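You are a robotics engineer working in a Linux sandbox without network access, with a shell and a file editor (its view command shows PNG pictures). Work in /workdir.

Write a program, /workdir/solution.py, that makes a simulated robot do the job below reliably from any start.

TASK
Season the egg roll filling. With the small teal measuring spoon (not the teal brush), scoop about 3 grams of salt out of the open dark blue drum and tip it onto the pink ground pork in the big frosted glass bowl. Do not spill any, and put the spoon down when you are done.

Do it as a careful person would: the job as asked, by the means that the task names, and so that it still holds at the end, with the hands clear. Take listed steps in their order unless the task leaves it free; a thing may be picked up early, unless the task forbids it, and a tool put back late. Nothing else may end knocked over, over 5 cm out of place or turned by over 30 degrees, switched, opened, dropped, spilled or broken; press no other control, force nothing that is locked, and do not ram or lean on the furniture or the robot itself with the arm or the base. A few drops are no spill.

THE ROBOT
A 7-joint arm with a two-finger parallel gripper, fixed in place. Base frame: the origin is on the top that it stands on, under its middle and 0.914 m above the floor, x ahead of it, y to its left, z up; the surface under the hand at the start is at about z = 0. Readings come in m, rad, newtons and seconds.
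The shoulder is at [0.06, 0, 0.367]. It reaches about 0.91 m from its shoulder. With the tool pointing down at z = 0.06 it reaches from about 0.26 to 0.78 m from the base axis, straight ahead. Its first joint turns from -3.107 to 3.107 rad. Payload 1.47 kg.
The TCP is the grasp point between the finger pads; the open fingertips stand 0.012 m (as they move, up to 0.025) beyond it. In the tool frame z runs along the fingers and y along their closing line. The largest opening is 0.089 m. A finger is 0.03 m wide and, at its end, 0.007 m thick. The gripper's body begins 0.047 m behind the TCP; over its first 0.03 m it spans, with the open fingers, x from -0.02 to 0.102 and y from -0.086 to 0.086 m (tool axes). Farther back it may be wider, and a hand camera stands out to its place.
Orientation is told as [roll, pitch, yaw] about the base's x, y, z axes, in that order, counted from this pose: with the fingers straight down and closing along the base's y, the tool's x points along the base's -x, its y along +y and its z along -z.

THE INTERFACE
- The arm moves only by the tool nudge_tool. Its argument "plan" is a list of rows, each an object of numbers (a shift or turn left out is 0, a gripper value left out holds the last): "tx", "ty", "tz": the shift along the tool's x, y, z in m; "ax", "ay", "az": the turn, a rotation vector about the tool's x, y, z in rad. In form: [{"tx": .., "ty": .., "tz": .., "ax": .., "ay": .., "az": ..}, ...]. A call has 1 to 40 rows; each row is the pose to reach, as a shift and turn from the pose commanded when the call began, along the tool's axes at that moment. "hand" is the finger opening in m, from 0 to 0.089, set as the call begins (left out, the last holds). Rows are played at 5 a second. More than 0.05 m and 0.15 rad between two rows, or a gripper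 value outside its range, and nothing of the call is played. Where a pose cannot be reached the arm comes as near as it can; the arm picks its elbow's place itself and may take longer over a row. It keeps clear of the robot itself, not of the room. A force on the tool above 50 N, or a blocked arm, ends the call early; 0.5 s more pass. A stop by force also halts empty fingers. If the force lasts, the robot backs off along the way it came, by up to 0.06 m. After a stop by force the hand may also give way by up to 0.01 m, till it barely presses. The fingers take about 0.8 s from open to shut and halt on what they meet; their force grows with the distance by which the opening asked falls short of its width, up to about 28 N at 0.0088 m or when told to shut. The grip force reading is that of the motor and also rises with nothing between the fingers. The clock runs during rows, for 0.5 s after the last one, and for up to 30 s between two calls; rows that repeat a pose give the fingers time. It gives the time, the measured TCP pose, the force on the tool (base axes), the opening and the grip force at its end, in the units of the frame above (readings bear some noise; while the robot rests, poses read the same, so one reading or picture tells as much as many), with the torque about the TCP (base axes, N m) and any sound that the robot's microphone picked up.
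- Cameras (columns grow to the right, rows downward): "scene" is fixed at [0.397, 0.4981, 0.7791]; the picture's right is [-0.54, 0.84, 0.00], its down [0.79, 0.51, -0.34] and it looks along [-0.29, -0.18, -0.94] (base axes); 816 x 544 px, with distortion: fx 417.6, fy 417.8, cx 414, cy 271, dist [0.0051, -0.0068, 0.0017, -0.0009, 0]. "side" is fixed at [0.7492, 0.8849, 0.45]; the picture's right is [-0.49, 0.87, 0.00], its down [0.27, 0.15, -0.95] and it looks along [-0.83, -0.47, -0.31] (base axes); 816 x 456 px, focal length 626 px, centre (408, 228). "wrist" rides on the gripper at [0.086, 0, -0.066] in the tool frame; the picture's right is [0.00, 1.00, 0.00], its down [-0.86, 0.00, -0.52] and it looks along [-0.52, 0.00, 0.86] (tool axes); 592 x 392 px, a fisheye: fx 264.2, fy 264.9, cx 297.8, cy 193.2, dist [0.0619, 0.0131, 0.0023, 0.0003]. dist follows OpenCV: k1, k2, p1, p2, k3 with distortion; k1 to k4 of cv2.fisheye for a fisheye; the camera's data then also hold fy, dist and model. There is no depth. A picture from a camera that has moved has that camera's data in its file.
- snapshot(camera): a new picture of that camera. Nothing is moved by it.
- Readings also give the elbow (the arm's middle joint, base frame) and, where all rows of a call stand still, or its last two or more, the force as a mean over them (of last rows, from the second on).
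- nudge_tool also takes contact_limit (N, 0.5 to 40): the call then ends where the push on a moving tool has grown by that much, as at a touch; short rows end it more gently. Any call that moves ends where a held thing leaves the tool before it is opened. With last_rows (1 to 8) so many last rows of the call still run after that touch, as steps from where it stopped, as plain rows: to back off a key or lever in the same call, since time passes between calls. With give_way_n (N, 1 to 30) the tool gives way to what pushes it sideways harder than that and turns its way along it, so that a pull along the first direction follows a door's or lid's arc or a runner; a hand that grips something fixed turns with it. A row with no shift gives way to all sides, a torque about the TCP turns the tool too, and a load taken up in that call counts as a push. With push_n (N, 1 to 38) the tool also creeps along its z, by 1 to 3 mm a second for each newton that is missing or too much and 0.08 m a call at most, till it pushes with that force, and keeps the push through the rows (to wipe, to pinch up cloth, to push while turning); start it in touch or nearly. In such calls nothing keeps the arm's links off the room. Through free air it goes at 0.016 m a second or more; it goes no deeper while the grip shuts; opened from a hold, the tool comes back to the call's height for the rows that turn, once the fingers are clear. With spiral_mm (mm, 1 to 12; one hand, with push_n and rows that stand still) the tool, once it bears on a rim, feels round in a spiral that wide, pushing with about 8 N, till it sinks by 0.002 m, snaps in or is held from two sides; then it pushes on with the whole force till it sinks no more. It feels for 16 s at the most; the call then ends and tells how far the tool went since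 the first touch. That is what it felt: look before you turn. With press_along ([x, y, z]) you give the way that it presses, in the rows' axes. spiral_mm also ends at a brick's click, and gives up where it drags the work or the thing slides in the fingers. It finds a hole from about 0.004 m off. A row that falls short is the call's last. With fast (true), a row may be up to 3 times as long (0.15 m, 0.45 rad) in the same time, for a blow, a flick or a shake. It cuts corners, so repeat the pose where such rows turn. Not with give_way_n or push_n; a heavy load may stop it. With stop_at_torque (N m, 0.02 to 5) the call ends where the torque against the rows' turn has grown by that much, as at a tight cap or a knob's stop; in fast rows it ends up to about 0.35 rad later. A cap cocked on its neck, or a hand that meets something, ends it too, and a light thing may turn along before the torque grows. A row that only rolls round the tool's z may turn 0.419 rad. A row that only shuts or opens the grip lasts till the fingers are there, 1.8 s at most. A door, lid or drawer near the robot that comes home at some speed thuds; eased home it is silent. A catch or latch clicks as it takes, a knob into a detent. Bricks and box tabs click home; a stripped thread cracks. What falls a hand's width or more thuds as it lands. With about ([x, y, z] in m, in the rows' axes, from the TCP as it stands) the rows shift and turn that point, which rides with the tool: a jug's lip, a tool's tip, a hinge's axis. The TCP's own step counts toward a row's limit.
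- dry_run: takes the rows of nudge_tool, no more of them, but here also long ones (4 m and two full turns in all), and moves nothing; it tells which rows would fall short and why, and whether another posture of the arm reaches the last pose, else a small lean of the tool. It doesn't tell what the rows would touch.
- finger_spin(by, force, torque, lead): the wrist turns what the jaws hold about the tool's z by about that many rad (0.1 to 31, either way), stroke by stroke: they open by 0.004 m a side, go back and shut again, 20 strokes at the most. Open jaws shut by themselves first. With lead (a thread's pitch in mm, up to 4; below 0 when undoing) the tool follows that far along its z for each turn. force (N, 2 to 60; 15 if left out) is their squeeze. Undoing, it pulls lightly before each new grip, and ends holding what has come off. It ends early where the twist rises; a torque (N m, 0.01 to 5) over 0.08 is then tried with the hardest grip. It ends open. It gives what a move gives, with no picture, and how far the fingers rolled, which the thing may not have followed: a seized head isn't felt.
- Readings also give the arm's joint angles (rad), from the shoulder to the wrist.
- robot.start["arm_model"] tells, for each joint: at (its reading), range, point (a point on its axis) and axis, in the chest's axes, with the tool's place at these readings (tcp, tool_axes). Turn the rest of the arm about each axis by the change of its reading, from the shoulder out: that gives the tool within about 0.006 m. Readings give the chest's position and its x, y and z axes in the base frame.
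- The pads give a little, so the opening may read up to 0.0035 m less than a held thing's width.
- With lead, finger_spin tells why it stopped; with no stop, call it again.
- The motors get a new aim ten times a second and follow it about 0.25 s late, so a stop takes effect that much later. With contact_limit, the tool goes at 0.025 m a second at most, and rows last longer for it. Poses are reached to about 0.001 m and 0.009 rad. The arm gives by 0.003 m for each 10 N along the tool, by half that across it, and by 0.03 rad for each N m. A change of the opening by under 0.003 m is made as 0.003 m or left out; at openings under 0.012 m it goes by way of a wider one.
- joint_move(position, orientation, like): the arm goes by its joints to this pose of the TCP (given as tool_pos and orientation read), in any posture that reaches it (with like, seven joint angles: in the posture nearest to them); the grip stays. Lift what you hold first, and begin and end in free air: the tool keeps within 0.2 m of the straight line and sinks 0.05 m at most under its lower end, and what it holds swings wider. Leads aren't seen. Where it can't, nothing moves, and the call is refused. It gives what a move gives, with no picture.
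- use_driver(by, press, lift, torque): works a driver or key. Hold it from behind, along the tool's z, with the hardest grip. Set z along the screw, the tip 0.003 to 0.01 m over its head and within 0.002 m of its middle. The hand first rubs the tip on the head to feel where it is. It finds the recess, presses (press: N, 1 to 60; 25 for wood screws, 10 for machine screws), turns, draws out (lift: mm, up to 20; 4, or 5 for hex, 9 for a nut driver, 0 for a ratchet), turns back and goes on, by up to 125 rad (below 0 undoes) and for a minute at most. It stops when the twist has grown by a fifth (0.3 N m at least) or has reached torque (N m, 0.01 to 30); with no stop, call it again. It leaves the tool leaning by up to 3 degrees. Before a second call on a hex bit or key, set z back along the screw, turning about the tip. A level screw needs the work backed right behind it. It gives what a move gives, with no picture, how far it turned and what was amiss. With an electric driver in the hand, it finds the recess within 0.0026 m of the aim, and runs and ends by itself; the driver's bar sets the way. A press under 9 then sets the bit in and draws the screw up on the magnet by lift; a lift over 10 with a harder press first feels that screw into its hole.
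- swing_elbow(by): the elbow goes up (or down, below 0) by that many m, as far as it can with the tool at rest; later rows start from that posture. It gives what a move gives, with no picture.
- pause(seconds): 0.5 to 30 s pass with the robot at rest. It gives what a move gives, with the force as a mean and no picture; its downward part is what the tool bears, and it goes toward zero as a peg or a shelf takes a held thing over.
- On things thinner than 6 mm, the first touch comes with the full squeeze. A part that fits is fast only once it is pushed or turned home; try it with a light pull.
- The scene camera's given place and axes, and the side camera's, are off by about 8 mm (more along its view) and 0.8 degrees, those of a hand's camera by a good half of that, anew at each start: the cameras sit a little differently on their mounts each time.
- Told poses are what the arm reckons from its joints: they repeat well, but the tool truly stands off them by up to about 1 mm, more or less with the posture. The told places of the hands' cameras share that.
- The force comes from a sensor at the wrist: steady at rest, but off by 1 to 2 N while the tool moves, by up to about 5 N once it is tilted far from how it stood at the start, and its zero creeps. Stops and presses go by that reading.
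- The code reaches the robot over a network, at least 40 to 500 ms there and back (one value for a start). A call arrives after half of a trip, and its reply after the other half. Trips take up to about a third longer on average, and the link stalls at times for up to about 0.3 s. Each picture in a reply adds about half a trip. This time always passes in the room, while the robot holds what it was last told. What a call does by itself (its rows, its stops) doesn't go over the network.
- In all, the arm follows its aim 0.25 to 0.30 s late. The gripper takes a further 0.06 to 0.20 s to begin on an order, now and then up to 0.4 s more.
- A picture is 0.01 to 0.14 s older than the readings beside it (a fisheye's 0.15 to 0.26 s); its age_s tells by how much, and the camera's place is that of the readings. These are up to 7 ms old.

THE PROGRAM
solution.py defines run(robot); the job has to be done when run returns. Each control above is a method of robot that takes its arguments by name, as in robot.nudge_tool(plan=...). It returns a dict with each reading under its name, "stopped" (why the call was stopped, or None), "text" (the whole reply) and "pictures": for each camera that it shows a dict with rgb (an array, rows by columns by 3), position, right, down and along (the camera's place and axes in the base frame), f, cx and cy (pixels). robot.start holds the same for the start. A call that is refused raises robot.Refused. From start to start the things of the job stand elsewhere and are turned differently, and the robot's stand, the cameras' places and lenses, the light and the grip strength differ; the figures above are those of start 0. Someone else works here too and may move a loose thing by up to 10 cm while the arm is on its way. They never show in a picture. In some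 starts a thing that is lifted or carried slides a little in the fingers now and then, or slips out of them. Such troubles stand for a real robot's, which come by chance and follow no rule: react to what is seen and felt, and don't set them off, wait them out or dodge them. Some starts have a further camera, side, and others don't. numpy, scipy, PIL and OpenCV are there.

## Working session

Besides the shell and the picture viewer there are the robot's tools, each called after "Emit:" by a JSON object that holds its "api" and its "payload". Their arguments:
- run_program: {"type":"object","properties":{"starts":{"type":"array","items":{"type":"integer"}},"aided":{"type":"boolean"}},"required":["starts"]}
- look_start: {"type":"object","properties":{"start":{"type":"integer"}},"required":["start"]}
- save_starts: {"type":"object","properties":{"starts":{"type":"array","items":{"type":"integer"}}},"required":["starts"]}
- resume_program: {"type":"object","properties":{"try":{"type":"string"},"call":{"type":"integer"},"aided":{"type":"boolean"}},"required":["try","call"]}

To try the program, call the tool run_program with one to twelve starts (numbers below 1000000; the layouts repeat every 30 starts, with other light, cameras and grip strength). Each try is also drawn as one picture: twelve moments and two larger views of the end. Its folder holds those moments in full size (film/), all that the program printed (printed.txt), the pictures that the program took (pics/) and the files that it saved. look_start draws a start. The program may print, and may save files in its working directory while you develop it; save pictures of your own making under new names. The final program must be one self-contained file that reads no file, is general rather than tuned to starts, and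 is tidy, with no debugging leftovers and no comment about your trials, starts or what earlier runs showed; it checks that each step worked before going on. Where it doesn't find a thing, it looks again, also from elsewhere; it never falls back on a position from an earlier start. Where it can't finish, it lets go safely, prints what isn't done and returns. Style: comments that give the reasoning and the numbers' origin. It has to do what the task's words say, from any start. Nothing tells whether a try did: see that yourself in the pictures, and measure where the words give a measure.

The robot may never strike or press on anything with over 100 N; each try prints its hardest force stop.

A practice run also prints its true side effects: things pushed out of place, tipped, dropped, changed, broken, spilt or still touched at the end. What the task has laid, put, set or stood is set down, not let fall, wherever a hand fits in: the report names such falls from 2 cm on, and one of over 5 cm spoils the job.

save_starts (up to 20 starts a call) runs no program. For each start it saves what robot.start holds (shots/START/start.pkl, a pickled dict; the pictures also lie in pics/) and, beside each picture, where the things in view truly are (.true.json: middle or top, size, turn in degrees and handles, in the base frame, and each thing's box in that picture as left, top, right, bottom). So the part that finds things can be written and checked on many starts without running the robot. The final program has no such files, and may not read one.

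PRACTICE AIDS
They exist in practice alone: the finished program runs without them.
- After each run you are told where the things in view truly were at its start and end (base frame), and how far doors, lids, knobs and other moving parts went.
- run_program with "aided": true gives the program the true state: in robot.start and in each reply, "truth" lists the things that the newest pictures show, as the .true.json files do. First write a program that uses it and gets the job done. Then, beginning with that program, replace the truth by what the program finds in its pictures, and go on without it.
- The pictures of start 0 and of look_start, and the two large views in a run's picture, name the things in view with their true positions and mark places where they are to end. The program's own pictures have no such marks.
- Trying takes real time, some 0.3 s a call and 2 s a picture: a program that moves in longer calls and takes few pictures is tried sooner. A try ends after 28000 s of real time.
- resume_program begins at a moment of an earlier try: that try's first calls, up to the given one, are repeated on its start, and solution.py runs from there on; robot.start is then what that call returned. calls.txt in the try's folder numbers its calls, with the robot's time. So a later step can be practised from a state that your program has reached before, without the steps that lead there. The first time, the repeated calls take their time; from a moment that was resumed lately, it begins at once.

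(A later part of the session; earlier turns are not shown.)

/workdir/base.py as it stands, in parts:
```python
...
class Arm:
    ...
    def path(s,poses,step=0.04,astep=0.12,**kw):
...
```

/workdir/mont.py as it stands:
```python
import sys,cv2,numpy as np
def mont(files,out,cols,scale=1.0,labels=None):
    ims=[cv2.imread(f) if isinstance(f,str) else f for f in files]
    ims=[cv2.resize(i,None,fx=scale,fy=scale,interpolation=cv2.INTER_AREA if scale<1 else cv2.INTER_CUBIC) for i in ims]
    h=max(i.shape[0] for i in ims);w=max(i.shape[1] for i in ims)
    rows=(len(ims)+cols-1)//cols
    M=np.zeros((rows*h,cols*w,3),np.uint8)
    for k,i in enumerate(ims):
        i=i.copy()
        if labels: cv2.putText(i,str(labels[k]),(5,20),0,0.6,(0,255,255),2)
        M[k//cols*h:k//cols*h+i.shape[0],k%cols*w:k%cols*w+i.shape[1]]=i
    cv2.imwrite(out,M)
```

Emit:
{"api": "run_program", "payload": {"starts": [111,112,114,115,116,118,120,121,122,123,124,127]}}

```text
start 111: the program ran to its end; ended at 301 s after 147 calls; force stops 0; side effects: none; picture: runs/039_start111/film.png
truly, at the start (base frame, m): teal measuring spoon middle [0.306, 0.333, 0.003], turned -130.0 degrees; salt drum middle [0.509, 0.142, 0.064], turned -45.0 degrees; frosted glass bowl middle [0.492, 0.464, 0.078], turned -45.0 degrees; egg roll middle [0.358, 0.024, 0.018], turned 42.0 degrees; egg roll middle [0.39, -0.008, 0.018], turned 45.0 degrees; egg roll middle [0.422, -0.04, 0.018], turned 48.0 degrees; egg roll wrapper middle [0.212, 0.155, 0.005], its own corners [[0.085, 0.166, 0.003], [0.199, 0.029, 0.005], [0.336, 0.143, 0.005], [0.222, 0.28, 0.004]], 100% lying open; egg roll wrapper middle [0.211, 0.15, 0.004], its own corners [[0.084, 0.14, 0.004],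 [0.217, 0.024, 0.004], [0.335, 0.158, 0.004], [0.201, 0.275, 0.004]], 100% lying open; steel tray middle [0.424, -0.042, 0.009], turned -45.0 degrees; egg roll wrapper middle [0.214, 0.152, 0.002], its own corners [[0.086, 0.147, 0.002], [0.216, 0.025, 0.001], [0.339, 0.155, 0.002], [0.209, 0.277, 0.002]], 100% lying open; egg roll wrapper middle [0.209, 0.155, 0.003], its own corners [[0.081, 0.161, 0.002], [0.2, 0.029, 0.002], [0.334, 0.148, 0.003], [0.214, 0.28, 0.002]], 100% lying open; egg roll wrapper middle [0.211, 0.152, 0.001], its own corners [[0.083, 0.154, 0.001], [0.206, 0.026, 0.001], [0.335, 0.149, 0.001], [0.212, 0.278, 0.001]], 100% lying open; egg roll middle [0.454, -0.072, 0.018], turned 51.0 degrees; teal pastry brush middle [0.198, 0.356, 0.062], turned 64.0 degrees; brush cup middle [0.191, 0.339, 0.038], turned -45.0 degrees
truly, at the end (base frame, m): teal measuring spoon middle [0.461, 0.237, 0.003], turned -170.0 degrees; salt drum middle [0.509, 0.142, 0.064], turned -45.0 degrees; frosted glass bowl middle [0.492, 0.464, 0.078], turned -45.0 degrees; teal pastry brush middle [0.198, 0.356, 0.062], turned 64.0 degrees; egg roll middle [0.358, 0.024, 0.018], turned 42.0 degrees
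58 surve ; 82 begin ; 94 begin 0.31 sw [0.05,3.14,-0.35,0.0]; 114 pick True; 122 begin 0.67 tr [0.44,0.23]; 135 put_d ; 140 find_ [0.441, 0.23]; 151 begin 0.22 sw [0.08,0.0,0.79,0.0]; 171 pick True; 177 begin 0.13 tr [6.02,0.96]; stroke 0.0040 0.51; stroke 0.0053 0.68; stroke 0.0067 1.27; stroke 0.0075 1.77; stroke 0.0080 1.94; stroke 0.0087 2.58; stroke 0.0089 2.82; 262 begin 0.28 tr ; bowl [0.498 0.392 0.182] 2.93; 278 turn_ True; 282 begin -0.08 tr [0.51,0.25]; 290 touch 3; 294 put_d ; 299 find_ [0.51, 0.245]; About 2.8 g of salt are on the pork, and the spoon is put down.

start 112: the program ran to its end; ended at 247 s after 108 calls; force stops 0; side effects: none; picture: runs/039_start112/film.png
truly, at the start (base frame, m): teal measuring spoon middle [0.027, 0.447, 0.003], turned -1.0 degrees; salt drum middle [0.26, 0.46, 0.064], turned 0.0 degrees; frosted glass bowl middle [0.02, 0.676, 0.078], turned 0.0 degrees; teal pastry brush middle [-0.112, 0.391, 0.062], turned 109.0 degrees; brush cup middle [-0.105, 0.375, 0.038], turned 0.0 degrees; egg roll wrapper middle [0.041, 0.26, 0.005], its own corners [[-0.057, 0.177, 0.003], [0.12, 0.161, 0.005], [0.136, 0.339, 0.005], [-0.041, 0.355, 0.004]], 100% lying open; egg roll middle [0.237, 0.27, 0.018], turned 87.0 degrees; egg roll wrapper middle [0.044, 0.259, 0.002], its own corners [[-0.043, 0.165, 0.002], [0.135, 0.171, 0.001], [0.13, 0.349, 0.002], [-0.048, 0.343, 0.002]], 100% lying open; egg roll wrapper middle [0.043, 0.255, 0.004], its own corners [[-0.04, 0.158, 0.004], [0.137, 0.17, 0.004], [0.126, 0.348, 0.004], [-0.052, 0.336, 0.004]], 100% lying open; egg roll wrapper middle [0.038, 0.258, 0.003], its own corners [[-0.056, 0.172, 0.002], [0.121, 0.162, 0.002], [0.132, 0.34, 0.003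], [-0.046, 0.35, 0.002]], 100% lying open; egg roll wrapper middle [0.041, 0.257, 0.001], its own corners [[-0.051, 0.168, 0.001], [0.128, 0.164, 0.001], [0.132, 0.343, 0.001], [-0.047, 0.346, 0.001]], 100% lying open; egg roll middle [0.282, 0.27, 0.018], turned 90.0 degrees; carrot piece middle [-0.136, 0.624, 0.023], turned 20.0 degrees; carrot piece middle [-0.149, 0.597, 0.02], turned 100.0 degrees; egg roll middle [0.327, 0.27, 0.018], turned 93.0 degrees; cutting board middle [0.028, 0.734, 0.008], turned 8.0 degrees
truly, at the end (base frame, m): teal measuring spoon middle [0.136, 0.48, 0.003], turned -130.0 degrees; salt drum middle [0.26, 0.46, 0.064], turned 0.0 degrees; frosted glass bowl middle [0.02, 0.676, 0.078], turned 0.0 degrees; teal pastry brush middle [-0.112, 0.391, 0.062], turned 109.0 degrees; brush cup middle [-0.105, 0.375, 0.038], turned 0.0 degrees
[59 nudge_tool z0.391 None (row 2: the arm would meet the robot's body; short by 0.01 m and 0.0 rad)
joints] 63 surve ; 95 begin -0.10 sw [0.08,0.0,0.66,0.0]; 116 pick True; 124 begin 0.38 tr [2.62,0.96]; stroke 0.0040 1.42; stroke 0.0047 1.72; stroke 0.0052 2.32; stroke 0.0054 2.44; stroke 0.0059 2.65; stroke 0.0067 3.10; 202 begin 0.09 tr ; bowl [0.07  0.63  0.178] 3.27; 219 turn_ True; 226 begin 0.13 sw [0.17,0.52]; 239 put_d ; 244 find_ [0.167, 0.517]; About 3.1 g of salt are on the pork, and the spoon is put down.

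start 114: the program ran to its end; ended at 208 s after 92 calls; force stops 0; side effects: none; picture: runs/039_start114/film.png
truly, at the start (base frame, m): teal measuring spoon middle [0.263, 0.307, 0.003], turned -51.0 degrees; salt drum middle [0.474, 0.177, 0.064], turned -45.0 degrees; frosted glass bowl middle [0.457, 0.499, 0.078], turned -45.0 degrees; cornstarch lid middle [-0.034, 0.383, 0.148], turned -45.0 degrees; teal pastry brush middle [0.162, 0.391, 0.062], turned 64.0 degrees; brush cup middle [0.155, 0.375, 0.038], turned -45.0 degrees; cornstarch canister middle [-0.034, 0.383, 0.076], turned -45.0 degrees; oyster sauce cap middle [-0.16, 0.513, 0.29], turned 67.0 degrees; big fluted bowl middle [0.116, 0.607, 0.054], turned -45.0 degrees; carrot piece middle [0.281, 0.563, 0.02], turned 55.0 degrees; carrot piece middle [0.31, 0.573, 0.023], turned -25.0 degrees; oyster sauce bottle middle [-0.16, 0.513, 0.147], turned 67.0 degrees; egg roll wrapper middle [0.177, 0.19, 0.005], its own corners [[0.049, 0.201, 0.003], [0.163, 0.065, 0.005], [0.301, 0.179, 0.005], [0.186, 0.315, 0.004]], 100% lying open; egg roll wrapper middle [0.174, 0.19, 0.003], its own corners [[0.046, 0.197, 0.002], [0.165, 0.064, 0.002], [0.298, 0.183, 0.003], [0.179, 0.316, 0.002]], 100% lying open; egg roll wrapper middle [0.175, 0.185, 0.004], its own corners [[0.048, 0.176, 0.004], [0.182, 0.059, 0.004], [0.3, 0.193, 0.004], [0.165, 0.31, 0.004]], 100% lying open; egg roll wrapper middle [0.179, 0.187, 0.002], its own corners [[0.051, 0.182, 0.002], [0.181, 0.061, 0.001], [0.303, 0.191, 0.002], [0.173, 0.312, 0.002]], 100% lying open
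truly, at the end (base frame, m): teal measuring spoon middle [0.352, 0.257, 0.003], turned -100.0 degrees; salt drum middle [0.474, 0.177, 0.064], turned -45.0 degrees; frosted glass bowl middle [0.457, 0.499, 0.078], turned -45.0 degrees; egg roll middle [0.323, 0.059, 0.018], turned 42.0 degrees; teal pastry brush middle [0.162, 0.391, 0.062], turned 64.0 degrees; egg roll middle [0.355, 0.027, 0.018], turned 45.0 degrees; egg roll wrapper middle [0.177, 0.19, 0.005], its own corners [[0.049, 0.201, 0.003], [0.163, 0.065, 0.005], [0.301, 0.179, 0.005], [0.186, 0.315, 0.004]], 100% lying open; egg roll wrapper middle [0.175, 0.185, 0.004], its own corners [[0.048, 0.176, 0.004], [0.182, 0.059, 0.004], [0.3, 0.193, 0.004], [0.165, 0.31, 0.004]], 100% lying open; egg roll wrapper middle [0.179, 0.187, 0.002], its own corners [[0.051, 0.182, 0.002], [0.181, 0.061, 0.001], [0.303, 0.191, 0.002], [0.173, 0.312, 0.002]], 100% lying open; egg roll wrapper middle [0.174, 0.19, 0.003], its own corners [[0.046, 0.197, 0.002], [0.165, 0.064, 0.002], [0.298, 0.183, 0.003], [0.179, 0.316, 0.002]], 100% lying open; egg roll wrapper middle [0.175, 0.188, 0.001], its own corners [[0.047, 0.19, 0.001], [0.171, 0.061, 0.001], [0.3, 0.185, 0.001], [0.176, 0.313, 0.001]], 100% lying open
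68 surve ; 96 begin 0.09 sw [0.08,0.0,0.79,0.0]; 118 pick True; 127 begin 0.30 tr [1.83,0.96]; stroke 0.0040 2.12; stroke 0.0043 2.74; 160 begin 0.30 tr ; bowl [0.458 0.431 0.18 ] 2.79; 178 turn_ True; 186 begin 0.00 sw [0.36,0.31]; 200 put_d ; 206 find_ [0.358, 0.307]; About 2.7 g of salt are on the pork, and the spoon is put down.

start 115: the program ran to its end; ended at 261 s after 112 calls; force stops 0; side effects: none; picture: runs/039_start115/film.png
truly, at the start (base frame, m): teal measuring spoon middle [0.394, 0.254, 0.003], turned 42.0 degrees; salt drum middle [0.474, 0.177, 0.064], turned -45.0 degrees; frosted glass bowl middle [0.457, 0.499, 0.078], turned -45.0 degrees; teal pastry brush middle [0.162, 0.391, 0.062], turned 64.0 degrees; brush cup middle [0.155, 0.375, 0.038], turned -45.0 degrees; carrot piece middle [0.31, 0.573, 0.023], turned -25.0 degrees; carrot piece middle [0.281, 0.563, 0.02], turned 55.0 degrees; cornstarch lid middle [-0.034, 0.383, 0.148], turned -45.0 degrees; egg roll wrapper middle [0.177, 0.19, 0.005], its own corners [[0.049, 0.201, 0.003], [0.163, 0.065, 0.005], [0.301, 0.179, 0.005], [0.186, 0.315, 0.004]], 100% lying open; egg roll wrapper middle [0.174, 0.19, 0.003], its own corners [[0.046, 0.197, 0.002], [0.165, 0.064, 0.002], [0.298, 0.183, 0.003], [0.179, 0.316, 0.002]], 100% lying open; egg roll wrapper middle [0.179, 0.187, 0.002], its own corners [[0.051, 0.182, 0.002], [0.181, 0.061, 0.001], [0.303, 0.191, 0.002], [0.173, 0.312, 0.002]], 100% lying open; egg roll wrapper middle [0.175, 0.185, 0.004], its own corners [[0.048, 0.176, 0.004], [0.182, 0.059, 0.004], [0.3, 0.193, 0.004], [0.165, 0.31, 0.004]], 100% lying open; egg roll wrapper middle [0.175, 0.188, 0.001], its own corners [[0.047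, 0.19, 0.001], [0.171, 0.061, 0.001], [0.3, 0.185, 0.001], [0.176, 0.313, 0.001]], 100% lying open; cutting board middle [0.503, 0.535, 0.008], turned -36.0 degrees; big fluted bowl middle [0.116, 0.607, 0.054], turned -45.0 degrees; egg roll middle [0.323, 0.059, 0.018], turned 42.0 degrees
truly, at the end (base frame, m): teal measuring spoon middle [0.47, 0.281, 0.003], turned -10.0 degrees; salt drum middle [0.474, 0.177, 0.064], turned -45.0 degrees; frosted glass bowl middle [0.457, 0.499, 0.078], turned -45.0 degrees
truly, parts that move: kitchen scale tare button slides from 0 (shut) to 2 (open) mm: -0 at the start, -0 to -0 on the way, -0 at the end
69 surve ; 94 begin ; 102 begin 0.23 sw [0.0,0.0,-0.35,0.0]; 123 pick True; 135 begin 0.51 tr [0.61,0.18]; 148 put_d ; 154 find_ [0.606, 0.174]; 163 begin 0.43 sw [0.08,0.0,0.79,0.0]; 184 pick True; 192 begin 0.37 tr [2.09,0.96]; stroke 0.0040 2.69; 213 begin 0.30 tr ; bowl [0.456 0.429 0.18 ] 2.72; 231 turn_ True; 238 begin -0.23 tr [0.42,0.29]; 252 put_d ; 257 find_ [0.422, 0.288]; [260 nudge_tool z0.392 None arm can: row 7 (row 7: the arm is stretched; short by 0.018 m and 0.0 rad)
joint] About 2.7 g of salt are on the pork, and the spoon is put down.

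start 116: the program ran to its end; ended at 501 s after 214 calls; force stops 0; side effects: none; picture: runs/039_start116/film.png
truly, at the start (base frame, m): teal measuring spoon middle [0.317, 0.348, 0.003], turned 55.0 degrees; salt drum middle [0.474, 0.177, 0.064], turned -45.0 degrees; frosted glass bowl middle [0.457, 0.499, 0.078], turned -45.0 degrees; egg roll middle [0.419, -0.036, 0.018], turned 51.0 degrees; egg roll middle [0.387, -0.005, 0.018], turned 48.0 degrees; egg roll middle [0.355, 0.027, 0.018], turned 45.0 degrees; steel tray middle [0.389, -0.007, 0.009], turned -45.0 degrees; egg roll middle [0.323, 0.059, 0.018], turned 42.0 degrees; egg middle [0.692, 0.054, 0.025], turned -56.0 degrees; egg middle [0.735, 0.013, 0.025], turned -88.0 degrees; kitchen scale middle [0.651, -0.226, 0.009], turned -45.0 degrees; white plate middle [0.745, 0.059, 0.012], turned -45.0 degrees
truly, at the end (base frame, m): teal measuring spoon middle [0.326, 0.342, 0.003], turned -71.0 degrees; salt drum middle [0.474, 0.177, 0.064], turned -45.0 degrees; frosted glass bowl middle [0.457, 0.499, 0.078], turned -45.0 degrees; teal pastry brush middle [0.162, 0.391, 0.062], turned 64.0 degrees; brush cup middle [0.155, 0.375, 0.038], turned -45.0 degrees; cornstarch lid middle [-0.034, 0.383, 0.148], turned -45.0 degrees; egg roll wrapper middle [0.177, 0.19, 0.005], its own corners [[0.049, 0.201, 0.003], [0.163, 0.065, 0.005], [0.301, 0.179, 0.005], [0.186, 0.315, 0.004]], 100% lying open; egg roll wrapper middle [0.174, 0.19, 0.003], its own corners [[0.046, 0.197, 0.002], [0.165, 0.064, 0.002], [0.298, 0.183, 0.003], [0.179, 0.316, 0.002]], 100% lying open; egg roll wrapper middle [0.175, 0.185, 0.004], its own corners [[0.048, 0.176, 0.004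], [0.182, 0.059, 0.004], [0.3, 0.193, 0.004], [0.165, 0.31, 0.004]], 100% lying open; egg roll wrapper middle [0.179, 0.187, 0.002], its own corners [[0.051, 0.182, 0.002], [0.181, 0.061, 0.001], [0.303, 0.191, 0.002], [0.173, 0.312, 0.002]], 100% lying open
78 surve ; 103 begin ; 130 begin 0.20 sw [0.03,0.0,-0.35,0.0]; 156 pick True; 172 begin 0.49 sw [0.59,0.11]; 186 put_d ; 193 find_ [0.593, 0.114]; 201 begin 0.32 sw [0.08,0.0,0.79,0.0]; [224 nudge_tool z0.099 stopped in row 6: the held thing left the tool; th ] Mishap: the spoon slipped out of the fingers.
233 find_ [0.589, 0.123]; 242 begin 0.18 sw [0.08,0.0,0.66,0.0]; [265 nudge_tool z0.097 stopped in row 6: the held thing left the tool; th ] Mishap: the spoon slipped out of the fingers.
274 find_ [0.583, 0.131]; 276 begin ; 284 begin 0.37 sw [0.07,0.0,0.0,0.0]; 308 pick True; 320 begin 0.69 tr [0.63,0.25]; 335 put_d ; 342 find_ [0.632, 0.25]; 350 begin 0.43 sw [0.08,0.0,0.79,0.0]; 374 pick True; 384 begin 0.37 tr [2.09,0.96]; stroke 0.0040 1.72; stroke 0.0045 1.75; stroke 0.0053 1.76; stroke 0.0064 3.21; 445 begin 0.31 tr ; bowl [0.455 0.43  0.178] 3.31; 466 turn_ True; 475 begin 0.07 sw [0.3,0.4]; 491 put_d ; 498 find_ [0.308, 0.389]; About 3.2 g of salt are on the pork, and the spoon is put down.

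start 118: the program ran to its end; ended at 384 s after 172 calls; force stops 0; side effects: none; picture: runs/039_start118/film.png
truly, at the start (base frame, m): teal measuring spoon middle [0.299, 0.36, 0.003], turned -159.0 degrees; salt drum middle [0.474, 0.177, 0.064], turned -45.0 degrees; frosted glass bowl middle [0.457, 0.499, 0.078], turned -45.0 degrees; teal pastry brush middle [0.163, 0.391, 0.062], turned 64.0 degrees; cornstarch lid middle [-0.034, 0.383, 0.148], turned -45.0 degrees; brush cup middle [0.156, 0.375, 0.038], turned -45.0 degrees; cornstarch canister middle [-0.034, 0.383, 0.076], turned -45.0 degrees; big fluted bowl middle [0.116, 0.607, 0.054], turned -45.0 degrees; oyster sauce cap middle [-0.16, 0.513, 0.29], turned 67.0 degrees; egg roll wrapper middle [0.177, 0.19, 0.005], its own corners [[0.049, 0.201, 0.003], [0.163, 0.065, 0.005], [0.301, 0.179, 0.005], [0.186, 0.315, 0.004]], 100% lying open; egg roll wrapper middle [0.174, 0.19, 0.003], its own corners [[0.046, 0.197, 0.002], [0.165, 0.064, 0.002], [0.298, 0.183, 0.003], [0.179, 0.316, 0.002]], 100% lying open; egg roll wrapper middle [0.175, 0.185, 0.004], its own corners [[0.049, 0.176, 0.004], [0.182, 0.059, 0.004], [0.3, 0.193, 0.004], [0.165, 0.31, 0.004]], 100% lying open; egg roll wrapper middle [0.179, 0.187, 0.002], its own corners [[0.051, 0.182, 0.002], [0.181, 0.061, 0.001], [0.304, 0.191, 0.002], [0.173, 0.312, 0.002]], 100% lying open; carrot piece middle [0.31, 0.572, 0.023], turned -25.0 degrees; onion piece middle [0.386, 0.559, 0.022], turned -15.0 degrees; oyster sauce bottle middle [-0.16, 0.513, 0.147], turned 67.0 degrees
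truly, at the end (base frame, m): teal measuring spoon middle [0.317, 0.358, 0.003], turned -101.0 degrees; salt drum middle [0.474, 0.177, 0.064], turned -45.0 degrees; frosted glass bowl middle [0.457, 0.499, 0.078], turned -45.0 degrees; teal pastry brush middle [0.163, 0.391, 0.062], turned 64.0 degrees; cornstarch lid middle [-0.034, 0.383, 0.148], turned -45.0 degrees; brush cup middle [0.156, 0.375, 0.038], turned -45.0 degrees; egg roll wrapper middle [0.177, 0.19, 0.005], its own corners [[0.049, 0.201, 0.003], [0.163, 0.065, 0.005], [0.301, 0.179, 0.005], [0.186, 0.315, 0.004]], 100% lying open; egg roll wrapper middle [0.175, 0.185, 0.004], its own corners [[0.049, 0.176, 0.004], [0.182, 0.059, 0.004], [0.3, 0.193, 0.004], [0.165, 0.31, 0.004]], 100% lying open; egg roll wrapper middle [0.179, 0.187, 0.002], its own corners [[0.051, 0.182, 0.002], [0.181, 0.061, 0.001], [0.304, 0.191, 0.002], [0.173, 0.312, 0.002]], 100% lying open
truly, parts that move: gas can cover turns from 0 (shut) to 100 (open) degrees: -0 at the start, -0 to -0 on the way, -0 at the end
141 surve ; 165 begin ; 173 begin 0.14 sw [0.09,3.14,0.0,0.0]; 193 pick True; 200 begin 0.48 tr [0.41,0.25]; 213 put_d ; 218 find_ [0.413, 0.25]; 227 begin 0.22 sw [0.08,0.0,0.79,0.0]; 247 pick True; 264 begin 0.38 sw [2.09,0.96]; stroke 0.0040 1.16; stroke 0.0049 1.96; stroke 0.0052 1.81; stroke 0.0060 1.85; stroke 0.0071 2.14; stroke 0.0073 2.74; 340 begin 0.30 tr ; bowl [0.449 0.432 0.179] 2.84; 358 turn_ True; 363 begin 0.02 tr [0.32,0.41]; 377 put_d ; 382 find_ [0.325, 0.407]; About 2.7 g of salt are on the pork, and the spoon is put down.

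start 120: the program ran to its end; ended at 450 s after 207 calls; force stops 0; side effects: none; picture: runs/039_start120/film.png
truly, at the start (base frame, m): teal measuring spoon middle [0.027, 0.458, 0.003], turned 39.0 degrees; salt drum middle [0.26, 0.46, 0.064], turned 0.0 degrees; frosted glass bowl middle [0.02, 0.676, 0.078], turned 0.0 degrees; cornstarch lid middle [-0.245, 0.247, 0.148], turned 0.0 degrees; teal pastry brush middle [-0.112, 0.391, 0.062], turned 109.0 degrees; brush cup middle [-0.105, 0.375, 0.038], turned 0.0 degrees; cornstarch canister middle [-0.245, 0.247, 0.076], turned 0.0 degrees; egg roll wrapper middle [0.041, 0.26, 0.005], its own corners [[-0.057, 0.177, 0.003], [0.12, 0.161, 0.005], [0.136, 0.339, 0.005], [-0.041, 0.355, 0.004]], 100% lying open; egg roll wrapper middle [0.038, 0.258, 0.003], its own corners [[-0.056, 0.172, 0.002], [0.121, 0.162, 0.002], [0.132, 0.34, 0.003], [-0.046, 0.35, 0.002]], 100% lying open; egg roll wrapper middle [0.043, 0.255, 0.004], its own corners [[-0.04, 0.158, 0.004], [0.137, 0.17, 0.004], [0.126, 0.348, 0.004], [-0.052, 0.336, 0.004]], 100% lying open; big fluted bowl middle [-0.297, 0.511, 0.054], turned 0.0 degrees; egg roll wrapper middle [0.044, 0.259, 0.002], its own corners [[-0.043, 0.165, 0.002], [0.135, 0.171, 0.001], [0.13, 0.349, 0.002], [-0.048, 0.343, 0.002]], 100% lying open; egg roll wrapper middle [0.041, 0.257, 0.001], its own corners [[-0.051, 0.168, 0.001], [0.128, 0.164, 0.001], [0.132, 0.343, 0.001], [-0.047, 0.346, 0.001]], 100% lying open; carrot piece middle [-0.149, 0.597, 0.02], turned 100.0 degrees; carrot piece middle [-0.136, 0.624, 0.023], turned 20.0 degrees
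truly, at the end (base frame, m): teal measuring spoon middle [0.019, 0.559, 0.117], turned -46.0 degrees; salt drum middle [0.26, 0.46, 0.064], turned 0.0 degrees; frosted glass bowl middle [0.02, 0.676, 0.078], turned 0.0 degrees; egg roll middle [0.237, 0.27, 0.018], turned 87.0 degrees; egg roll wrapper middle [0.041, 0.26, 0.005], its own corners [[-0.057, 0.177, 0.003], [0.12, 0.161, 0.005], [0.136, 0.339, 0.005], [-0.041, 0.355, 0.004]], 100% lying open; egg roll wrapper middle [0.043, 0.255, 0.004], its own corners [[-0.04, 0.158, 0.004], [0.137, 0.17, 0.004], [0.126, 0.348, 0.004], [-0.052, 0.336, 0.004]], 100% lying open; egg roll wrapper middle [0.044, 0.259, 0.002], its own corners [[-0.043, 0.165, 0.002], [0.135, 0.171, 0.001], [0.13, 0.349, 0.002], [-0.048, 0.343, 0.002]], 100% lying open; egg roll wrapper middle [0.041, 0.257, 0.001], its own corners [[-0.051, 0.168, 0.001], [0.128, 0.164, 0.001], [0.132, 0.343, 0.001], [-0.047, 0.346, 0.001]], 100% lying open; egg roll middle [0.282, 0.27, 0.018], turned 90.0 degrees; egg roll middle [0.327, 0.27, 0.018], turned 93.0 degrees; teal pastry brush middle [-0.112, 0.391, 0.062], turned 109.0 degrees
70 surve ; 96 begin ; 103 begin 0.15 sw [0.0,0.0,0.0,0.0]; 124 pick True; 136 begin 0.41 tr [0.01,0.43]; 150 put_d ; 156 find_ [0.005, 0.428]; 162 begin 0.15 sw [0.08,0.0,0.79,0.0]; 183 pick True; 192 begin 0.37 tr [2.62,0.96]; 193 check 9; 205 check 9; stroke 0.0040 1.09; stroke 0.0049 2.24; stroke 0.0051 2.83; 236 begin 0.30 tr ; 237 check 17; bowl [0.073 0.611 0.176] 2.85; [250 nudge_tool z0.216 stopped in row 15: the held thing left the tool; t ] Mishap: the spoon slipped out of the fingers.
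271 find_ [-0.015, 0.595]; 273 begin ; 273 begin ; 273 begin ; 273 begin ; Mishap: the hand can't get at the spoon.
338 surve ; 358 begin ; 358 begin ; 358 begin ; 358 begin ; Mishap: the hand can't get at the spoon.
428 surve ; 448 begin ; 448 begin ; 448 begin ; 448 begin ; Mishap: the hand can't get at the spoon.
Not done: the salt is tipped on the pork, but the spoon isn't known to be put down properly.

start 121: the program ran to its end; ended at 330 s after 143 calls; force stops 0; side effects: none; picture: runs/039_start121/film.png
truly, at the start (base frame, m): teal measuring spoon middle [-0.002, 0.443, 0.003], turned -112.0 degrees; salt drum middle [0.26, 0.46, 0.064], turned 0.0 degrees; frosted glass bowl middle [0.02, 0.676, 0.078], turned 0.0 degrees; egg roll middle [0.237, 0.27, 0.018], turned 87.0 degrees; egg roll middle [0.282, 0.27, 0.018], turned 90.0 degrees; egg roll middle [0.327, 0.27, 0.018], turned 93.0 degrees; steel tray middle [0.33, 0.27, 0.009], turned 0.0 degrees; egg roll middle [0.372, 0.27, 0.018], turned 96.0 degrees; egg roll wrapper middle [0.041, 0.26, 0.005], its own corners [[-0.057, 0.177, 0.003], [0.12, 0.161, 0.005], [0.136, 0.339, 0.005], [-0.041, 0.355, 0.004]], 100% lying open; egg roll wrapper middle [0.044, 0.259, 0.002], its own corners [[-0.043, 0.165, 0.002], [0.135, 0.171, 0.001], [0.13, 0.349, 0.002], [-0.048, 0.343, 0.002]], 100% lying open; egg roll wrapper middle [0.043, 0.255, 0.004], its own corners [[-0.04, 0.158, 0.004], [0.137, 0.17, 0.004], [0.126, 0.348, 0.004], [-0.052, 0.336, 0.004]], 100% lying open; egg roll wrapper middle [0.038, 0.258, 0.003], its own corners [[-0.056, 0.172, 0.002], [0.121, 0.162, 0.002], [0.132, 0.34, 0.003], [-0.046, 0.35, 0.002]], 100% lying open; egg roll wrapper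 middle [0.041, 0.257, 0.001], its own corners [[-0.051, 0.168, 0.001], [0.128, 0.164, 0.001], [0.132, 0.343, 0.001], [-0.047, 0.346, 0.001]], 100% lying open; egg middle [0.502, 0.527, 0.025], turned -11.0 degrees; teal pastry brush middle [-0.112, 0.391, 0.062], turned 109.0 degrees; brush cup middle [-0.105, 0.375, 0.038], turned 0.0 degrees
truly, at the end (base frame, m): teal measuring spoon middle [0.112, 0.504, 0.003], turned -140.0 degrees; salt drum middle [0.26, 0.46, 0.064], turned 0.0 degrees; frosted glass bowl middle [0.02, 0.676, 0.078], turned 0.0 degrees; teal pastry brush middle [-0.112, 0.391, 0.062], turned 109.0 degrees; brush cup middle [-0.105, 0.375, 0.038], turned 0.0 degrees; egg roll wrapper middle [0.041, 0.26, 0.005], its own corners [[-0.057, 0.177, 0.003], [0.12, 0.161, 0.005], [0.136, 0.339, 0.005], [-0.041, 0.355, 0.004]], 100% lying open; egg roll wrapper middle [0.043, 0.255, 0.004], its own corners [[-0.04, 0.158, 0.004], [0.137, 0.17, 0.004], [0.126, 0.348, 0.004], [-0.052, 0.336, 0.004]], 100% lying open; egg roll wrapper middle [0.038, 0.258, 0.003], its own corners [[-0.056, 0.172, 0.002], [0.121, 0.162, 0.002], [0.132, 0.34, 0.003], [-0.046, 0.35, 0.002]], 100% lying open; egg roll wrapper middle [0.044, 0.259, 0.002], its own corners [[-0.043, 0.165, 0.002], [0.135, 0.171, 0.001], [0.13, 0.349, 0.002], [-0.048, 0.343, 0.002]], 100% lying open; egg roll wrapper middle [0.041, 0.257, 0.001], its own corners [[-0.051, 0.168, 0.001], [0.128, 0.164, 0.001], [0.132, 0.343, 0.001], [-0.047, 0.346, 0.001]], 100% lying open; egg roll middle [0.237, 0.27, 0.018], turned 87.0 degrees
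62 surve ; 86 begin ; 94 begin 0.30 sw [0.07,3.14,0.0,0.0]; 115 pick True; 122 begin 0.56 tr [0.17,0.48]; 135 put_d ; 140 find_ [0.169, 0.483]; 150 begin 0.32 sw [0.08,0.0,0.79,0.0]; 170 pick True; 177 begin 0.31 tr [0.0,0.96]; stroke 0.0040 1.28; stroke 0.0048 1.33; stroke 0.0059 1.69; stroke 0.0064 1.70; stroke 0.0072 2.02; stroke 0.0076 1.98; stroke 0.0083 2.54; stroke 0.0085 2.54; stroke 0.0090 2.82; 288 begin 0.33 tr ; bowl [0.078 0.636 0.18 ] 2.87; 304 turn_ True; 309 begin -0.21 tr [0.15,0.54]; 323 put_d ; 328 find_ [0.151, 0.537]; About 2.8 g of salt are on the pork, and the spoon is put down.

start 122: the program ran to its end; ended at 294 s after 135 calls; force stops 0; side effects: none; picture: runs/039_start122/film.png
truly, at the start (base frame, m): teal measuring spoon middle [0.019, 0.431, 0.003], turned 125.0 degrees; salt drum middle [0.26, 0.46, 0.064], turned 0.0 degrees; frosted glass bowl middle [0.02, 0.676, 0.078], turned 0.0 degrees; teal pastry brush middle [-0.112, 0.391, 0.062], turned 109.0 degrees; cornstarch lid middle [-0.245, 0.247, 0.148], turned 0.0 degrees; brush cup middle [-0.105, 0.375, 0.038], turned 0.0 degrees; cornstarch canister middle [-0.245, 0.247, 0.076], turned 0.0 degrees; carrot piece middle [-0.149, 0.597, 0.02], turned 100.0 degrees; big fluted bowl middle [-0.297, 0.511, 0.054], turned 0.0 degrees; carrot piece middle [-0.136, 0.624, 0.023], turned 20.0 degrees; egg roll wrapper middle [0.041, 0.26, 0.005], its own corners [[-0.057, 0.177, 0.003], [0.12, 0.161, 0.005], [0.136, 0.339, 0.005], [-0.041, 0.355, 0.004]], 100% lying open; egg roll wrapper middle [0.038, 0.258, 0.003], its own corners [[-0.056, 0.172, 0.002], [0.121, 0.162, 0.002], [0.132, 0.34, 0.003], [-0.046, 0.35, 0.002]], 100% lying open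; egg roll wrapper middle [0.043, 0.255, 0.004], its own corners [[-0.04, 0.158, 0.004], [0.137, 0.17, 0.004], [0.126, 0.348, 0.004], [-0.052, 0.336, 0.004]], 100% lying open; egg roll wrapper middle [0.044, 0.259, 0.002], its own corners [[-0.043, 0.165, 0.002], [0.135, 0.171, 0.001], [0.13, 0.349, 0.002], [-0.048, 0.343, 0.002]], 100% lying open; oyster sauce bottle middle [-0.426, 0.25, 0.147], turned 112.0 degrees; garlic powder lid middle [-0.24, 0.665, 0.008], turned 0.0 degrees
truly, at the end (base frame, m): teal measuring spoon middle [0.102, 0.495, 0.003], turned -140.0 degrees; salt drum middle [0.26, 0.46, 0.064], turned 0.0 degrees; frosted glass bowl middle [0.02, 0.676, 0.078], turned 0.0 degrees; teal pastry brush middle [-0.112, 0.391, 0.062], turned 109.0 degrees; brush cup middle [-0.105, 0.375, 0.038], turned 0.0 degrees; egg roll wrapper middle [0.041, 0.26, 0.005], its own corners [[-0.057, 0.177, 0.003], [0.12, 0.161, 0.005], [0.136, 0.339, 0.005], [-0.041, 0.355, 0.004]], 100% lying open; egg roll wrapper middle [0.043, 0.255, 0.004], its own corners [[-0.04, 0.158, 0.004], [0.137, 0.17, 0.004], [0.126, 0.348, 0.004], [-0.052, 0.336, 0.004]], 100% lying open; egg roll middle [0.237, 0.27, 0.018], turned 87.0 degrees; egg roll wrapper middle [0.044, 0.259, 0.002], its own corners [[-0.043, 0.165, 0.002], [0.135, 0.171, 0.001], [0.13, 0.349, 0.002], [-0.048, 0.343, 0.002]], 100% lying open; egg roll wrapper middle [0.038, 0.258, 0.003], its own corners [[-0.056, 0.172, 0.002], [0.121, 0.162, 0.002], [0.132, 0.34, 0.003], [-0.046, 0.35, 0.002]], 100% lying open
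61 surve ; 86 begin ; 92 begin 0.38 sw [0.05,0.0,-0.35,0.0]; 111 pick True; 126 begin 0.40 tr [0.16,0.48]; 140 put_d ; 145 find_ [0.154, 0.473]; 152 begin 0.22 sw [0.08,0.0,0.79,0.0]; 172 pick True; 178 begin 0.33 tr [0.0,0.96]; 191 check 6; stroke 0.0040 0.50; stroke 0.0053 2.14; 214 check 9; stroke 0.0055 2.05; stroke 0.0062 2.44; 237 check 5; stroke 0.0064 2.44; 248 check 4; stroke 0.0069 2.87; 253 begin 0.33 tr ; bowl [0.07  0.626 0.18 ] 2.82; 268 turn_ True; 273 begin -0.36 tr [0.14,0.52]; 287 put_d ; 292 find_ [0.143, 0.524]; About 2.9 g of salt are on the pork, and the spoon is put down.

start 123: the program ran to its end; ended at 275 s after 111 calls; force stops 0; side effects: none; picture: runs/039_start123/film.png
truly, at the start (base frame, m): teal measuring spoon middle [0.263, 0.403, 0.003], turned -151.0 degrees; salt drum middle [0.438, 0.212, 0.064], turned -45.0 degrees; frosted glass bowl middle [0.421, 0.535, 0.078], turned -45.0 degrees; teal pastry brush middle [0.127, 0.426, 0.062], turned 64.0 degrees; cornstarch lid middle [-0.069, 0.419, 0.148], turned -45.0 degrees; brush cup middle [0.12, 0.41, 0.038], turned -45.0 degrees; cornstarch canister middle [-0.069, 0.419, 0.076], turned -45.0 degrees; egg roll wrapper middle [0.141, 0.226, 0.005], its own corners [[0.014, 0.236, 0.003], [0.128, 0.1, 0.005], [0.266, 0.214, 0.005], [0.151, 0.351, 0.004]], 100% lying open; egg roll wrapper middle [0.139, 0.226, 0.003], its own corners [[0.011, 0.232, 0.002], [0.13, 0.1, 0.002], [0.263, 0.218, 0.003], [0.144, 0.351, 0.002]], 100% lying open; egg roll wrapper middle [0.14, 0.22, 0.004], its own corners [[0.013, 0.211, 0.004], [0.147, 0.094, 0.004], [0.264, 0.228, 0.004], [0.13, 0.345, 0.004]], 100% lying open; egg roll wrapper middle [0.143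, 0.222, 0.002], its own corners [[0.016, 0.218, 0.002], [0.146, 0.096, 0.001], [0.268, 0.226, 0.002], [0.138, 0.348, 0.002]], 100% lying open; oyster sauce cap middle [-0.195, 0.549, 0.29], turned 67.0 degrees; carrot piece middle [0.246, 0.598, 0.02], turned 55.0 degrees; carrot piece middle [0.274, 0.608, 0.023], turned -25.0 degrees; big fluted bowl middle [0.08, 0.642, 0.054], turned -45.0 degrees
truly, at the end (base frame, m): teal measuring spoon middle [0.304, 0.367, 0.003], turned -151.0 degrees; salt drum middle [0.438, 0.212, 0.064], turned -45.0 degrees; frosted glass bowl middle [0.421, 0.535, 0.078], turned -45.0 degrees; teal pastry brush middle [0.127, 0.426, 0.062], turned 64.0 degrees; brush cup middle [0.12, 0.41, 0.038], turned -45.0 degrees; cornstarch lid middle [-0.069, 0.419, 0.148], turned -45.0 degrees; egg roll wrapper middle [0.141, 0.226, 0.005], its own corners [[0.014, 0.236, 0.003], [0.128, 0.1, 0.005], [0.266, 0.214, 0.005], [0.151, 0.351, 0.004]], 100% lying open; egg roll wrapper middle [0.14, 0.22, 0.004], its own corners [[0.013, 0.211, 0.004], [0.147, 0.094, 0.004], [0.264, 0.228, 0.004], [0.13, 0.345, 0.004]], 100% lying open; egg roll wrapper middle [0.139, 0.226, 0.003], its own corners [[0.011, 0.232, 0.002], [0.13, 0.1, 0.002], [0.263, 0.218, 0.003], [0.144, 0.351, 0.002]], 100% lying open; egg roll wrapper middle [0.143, 0.222, 0.002], its own corners [[0.016, 0.218, 0.002], [0.146, 0.096, 0.001], [0.268, 0.226, 0.002], [0.138, 0.348, 0.002]], 100% lying open; egg roll middle [0.288, 0.094, 0.018], turned 42.0 degrees
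77 surve ; 98 begin ; 107 begin 0.25 sw [0.07,3.14,-0.35,0.0]; 133 pick True; 139 begin 0.50 tr [0.32,0.37]; 154 put_d ; 161 find_ [0.322, 0.375]; 171 begin 0.24 sw [0.08,0.0,0.79,0.0]; 196 pick True; 206 begin 0.22 tr [5.76,0.96]; stroke 0.0040 2.69; 227 begin 0.33 tr ; 228 follo 5; bowl [0.429 0.464 0.18 ] 2.88; 244 turn_ True; 250 begin -0.10 tr [0.35,0.39]; 266 put_d ; 272 find_ [0.345, 0.388]; About 2.7 g of salt are on the pork, and the spoon is put down.

start 124: the program ran to its end; ended at 274 s after 136 calls; force stops 0; side effects: none; picture: runs/039_start124/film.png
truly, at the start (base frame, m): teal measuring spoon middle [0.32, 0.285, 0.003], turned -20.0 degrees; salt drum middle [0.474, 0.177, 0.064], turned -45.0 degrees; frosted glass bowl middle [0.457, 0.499, 0.078], turned -45.0 degrees; egg roll middle [0.323, 0.059, 0.018], turned 42.0 degrees; egg roll middle [0.355, 0.027, 0.018], turned 45.0 degrees; egg roll middle [0.387, -0.005, 0.018], turned 48.0 degrees; egg roll middle [0.419, -0.036, 0.018], turned 51.0 degrees; steel tray middle [0.389, -0.007, 0.009], turned -45.0 degrees; egg roll wrapper middle [0.177, 0.19, 0.005], its own corners [[0.049, 0.201, 0.003], [0.163, 0.065, 0.005], [0.301, 0.179, 0.005], [0.186, 0.315, 0.004]], 100% lying open; egg middle [0.692, 0.054, 0.025], turned -56.0 degrees; egg roll wrapper middle [0.179, 0.187, 0.002], its own corners [[0.051, 0.182, 0.002], [0.181, 0.061, 0.001], [0.303, 0.191, 0.002], [0.173, 0.312, 0.002]], 100% lying open; egg roll wrapper middle [0.175, 0.185, 0.004], its own corners [[0.048, 0.176, 0.004], [0.182, 0.059, 0.004], [0.3, 0.193, 0.004], [0.165, 0.31, 0.004]], 100% lying open; egg roll wrapper middle [0.174, 0.19, 0.003], its own corners [[0.046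, 0.197, 0.002], [0.165, 0.064, 0.002], [0.298, 0.183, 0.003], [0.179, 0.316, 0.002]], 100% lying open
truly, at the end (base frame, m): teal measuring spoon middle [0.326, 0.329, 0.003], turned -99.0 degrees; salt drum middle [0.474, 0.177, 0.064], turned -45.0 degrees; frosted glass bowl middle [0.457, 0.499, 0.078], turned -45.0 degrees; teal pastry brush middle [0.162, 0.391, 0.062], turned 64.0 degrees; cornstarch lid middle [-0.034, 0.383, 0.148], turned -45.0 degrees; brush cup middle [0.155, 0.375, 0.038], turned -45.0 degrees; egg roll wrapper middle [0.177, 0.19, 0.005], its own corners [[0.049, 0.201, 0.003], [0.163, 0.065, 0.005], [0.301, 0.179, 0.005], [0.186, 0.315, 0.004]], 100% lying open; egg roll wrapper middle [0.175, 0.185, 0.004], its own corners [[0.048, 0.176, 0.004], [0.182, 0.059, 0.004], [0.3, 0.193, 0.004], [0.165, 0.31, 0.004]], 100% lying open; egg roll wrapper middle [0.179, 0.187, 0.002], its own corners [[0.051, 0.182, 0.002], [0.181, 0.061, 0.001], [0.303, 0.191, 0.002], [0.173, 0.312, 0.002]], 100% lying open
58 surve ; 84 begin ; 91 begin 0.43 sw [0.05,0.0,0.0,0.0]; 110 pick True; 118 begin 0.67 tr [0.26,0.38]; 131 put_d ; 136 find_ [0.264, 0.377]; 142 begin 0.34 sw [0.08,0.0,0.79,0.0]; [161 nudge_tool z0.106 stopped in row 7: the held thing left the tool; th ] Mishap: the spoon slipped out of the fingers.
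167 find_ [0.252, 0.358]; 175 begin 0.15 sw [0.08,0.0,0.93,0.0]; 194 pick True; 202 begin 0.17 tr [1.83,0.96]; stroke 0.0040 2.36; stroke 0.0042 3.31; 232 begin 0.25 tr ; 233 follo 4; bowl [0.458 0.427 0.178] 3.51; 250 turn_ True; 254 begin -0.28 tr [0.33,0.38]; 267 put_d ; 272 find_ [0.331, 0.374]; About 3.3 g of salt are on the pork, and the spoon is put down.

start 127: the program ran to its end; ended at 365 s after 151 calls; force stops 0; side effects: none; picture: runs/039_start127/film.png
truly, at the start (base frame, m): teal measuring spoon middle [0.086, 0.462, 0.003], turned 125.0 degrees; salt drum middle [0.26, 0.46, 0.064], turned 0.0 degrees; frosted glass bowl middle [0.02, 0.676, 0.078], turned 0.0 degrees; oyster sauce cap middle [-0.426, 0.25, 0.29], turned 112.0 degrees; cornstarch lid middle [-0.245, 0.247, 0.148], turned 0.0 degrees; big fluted bowl middle [-0.297, 0.511, 0.054], turned 0.0 degrees; teal pastry brush middle [-0.112, 0.391, 0.062], turned 109.0 degrees; oyster sauce bottle middle [-0.426, 0.25, 0.147], turned 112.0 degrees; cornstarch canister middle [-0.245, 0.247, 0.076], turned 0.0 degrees; brush cup middle [-0.105, 0.375, 0.038], turned 0.0 degrees; carrot piece middle [-0.149, 0.597, 0.02], turned 100.0 degrees; carrot piece middle [-0.136, 0.624, 0.023], turned 20.0 degrees; garlic powder lid middle [-0.24, 0.665, 0.008], turned 0.0 degrees; onion piece middle [-0.072, 0.668, 0.022], turned 30.0 degrees
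truly, at the end (base frame, m): teal measuring spoon middle [0.092, 0.459, 0.003], turned -60.0 degrees; salt drum middle [0.26, 0.46, 0.064], turned 0.0 degrees; frosted glass bowl middle [0.02, 0.676, 0.078], turned 0.0 degrees; teal pastry brush middle [-0.112, 0.391, 0.062], turned 109.0 degrees; brush cup middle [-0.105, 0.375, 0.038], turned 0.0 degrees; cornstarch lid middle [-0.245, 0.247, 0.148], turned 0.0 degrees; egg roll wrapper middle [0.041, 0.26, 0.005], its own corners [[-0.057, 0.177, 0.003], [0.12, 0.161, 0.005], [0.136, 0.339, 0.005], [-0.041, 0.355, 0.004]], 100% lying open; egg roll wrapper middle [0.043, 0.255, 0.004], its own corners [[-0.04, 0.158, 0.004], [0.137, 0.17, 0.004], [0.126, 0.348, 0.004], [-0.052, 0.336, 0.004]], 100% lying open; egg roll wrapper middle [0.044, 0.259, 0.002], its own corners [[-0.043, 0.165, 0.002], [0.135, 0.171, 0.001], [0.13, 0.349, 0.002], [-0.048, 0.343, 0.002]], 100% lying open; egg roll middle [0.237, 0.27, 0.018], turned 87.0 degrees
118 surve ; 143 begin ; 151 begin 0.30 sw [0.05,0.0,-0.35,0.0]; 172 pick True; 188 begin 0.45 tr [0.32,0.63]; 202 put_d ; 207 find_ [0.318, 0.625]; [209 nudge_tool z0.308 None arm can: row 5 (row 5: the arm is stretched; short by 0.031 m and 0.0 rad)
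joint] 214 begin 0.40 sw [0.08,0.0,0.79,0.0]; 235 pick True; 236 check 4; 243 begin 0.38 tr [2.62,0.96]; stroke 0.0040 1.83; stroke 0.0045 2.24; stroke 0.0047 2.39; stroke 0.0052 2.35; 303 check 7; stroke 0.0060 2.20; stroke 0.0071 2.92; 321 begin 0.29 tr ; bowl [0.066 0.626 0.179] 3.1; 339 turn_ True; 344 begin 0.02 tr [0.07,0.5]; 357 put_d ; 363 find_ [0.066, 0.501]; About 2.9 g of salt are on the pork, and the spoon is put down.
```

```bash
cd /workdir
grep -n "" runs/039_start120/calls.txt | sed -n 100,135p | awk '{print $1,$2,$4}' | tr '\n' ';'; ls runs/039_start120/pics | tr '\n' ' ' | cut -c1-200; python - <<'E'
from dev import *
f=sorted(glob.glob('runs/039_start120/pics/*_wrist.png'));print(len(f))
mont([cv2.imread(x) for x in f[24:30]],'v/a.png',3,0.85,[os.path.basename(x) for x in f[24:30]])
E
```

```text
100:100 231.3 dry_run;101:101 235.6 nudge_tool;102:102 236.9 pause;103:103 237.1 snapshot;104:104 237.7 dry_run;105:105 245.9 nudge_tool;106:106 249.5 nudge_tool;107:107 251.8 nudge_tool;108:108 253.0 pause;109:109 253.2 snapshot;110:110 255.3 nudge_tool;111:111 257.7 nudge_tool;112:112 260.0 joint_move;113:113 261.2 pause;114:114 261.4 snapshot;115:115 262.8 nudge_tool;116:116 264.1 pause;117:117 264.3 snapshot;118:118 265.6 nudge_tool;119:119 266.9 pause;120:120 267.1 snapshot;121:121 271.3 nudge_tool;122:122 273.1 nudge_tool;123:123 274.7 nudge_tool;124:124 277.1 nudge_tool;125:125 279.0 joint_move;126:126 280.2 pause;127:127 280.5 snapshot;128:128 281.8 nudge_tool;129:129 283.0 pause;130:130 283.3 snapshot;131:131 284.6 nudge_tool;132:132 285.9 pause;133:133 286.1 snapshot;134:134 290.6 nudge_tool;135:135 293.1 joint_move;000_scene.json 000_scene.png 000_side.json 000_side.png 000_wrist.json 000_wrist.png 005_wrist.json 005_wrist.png 008_wrist.json 008_wrist.png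 012_wrist.json 012_wrist.png 017_wrist.json 017_wrist.png
52
```

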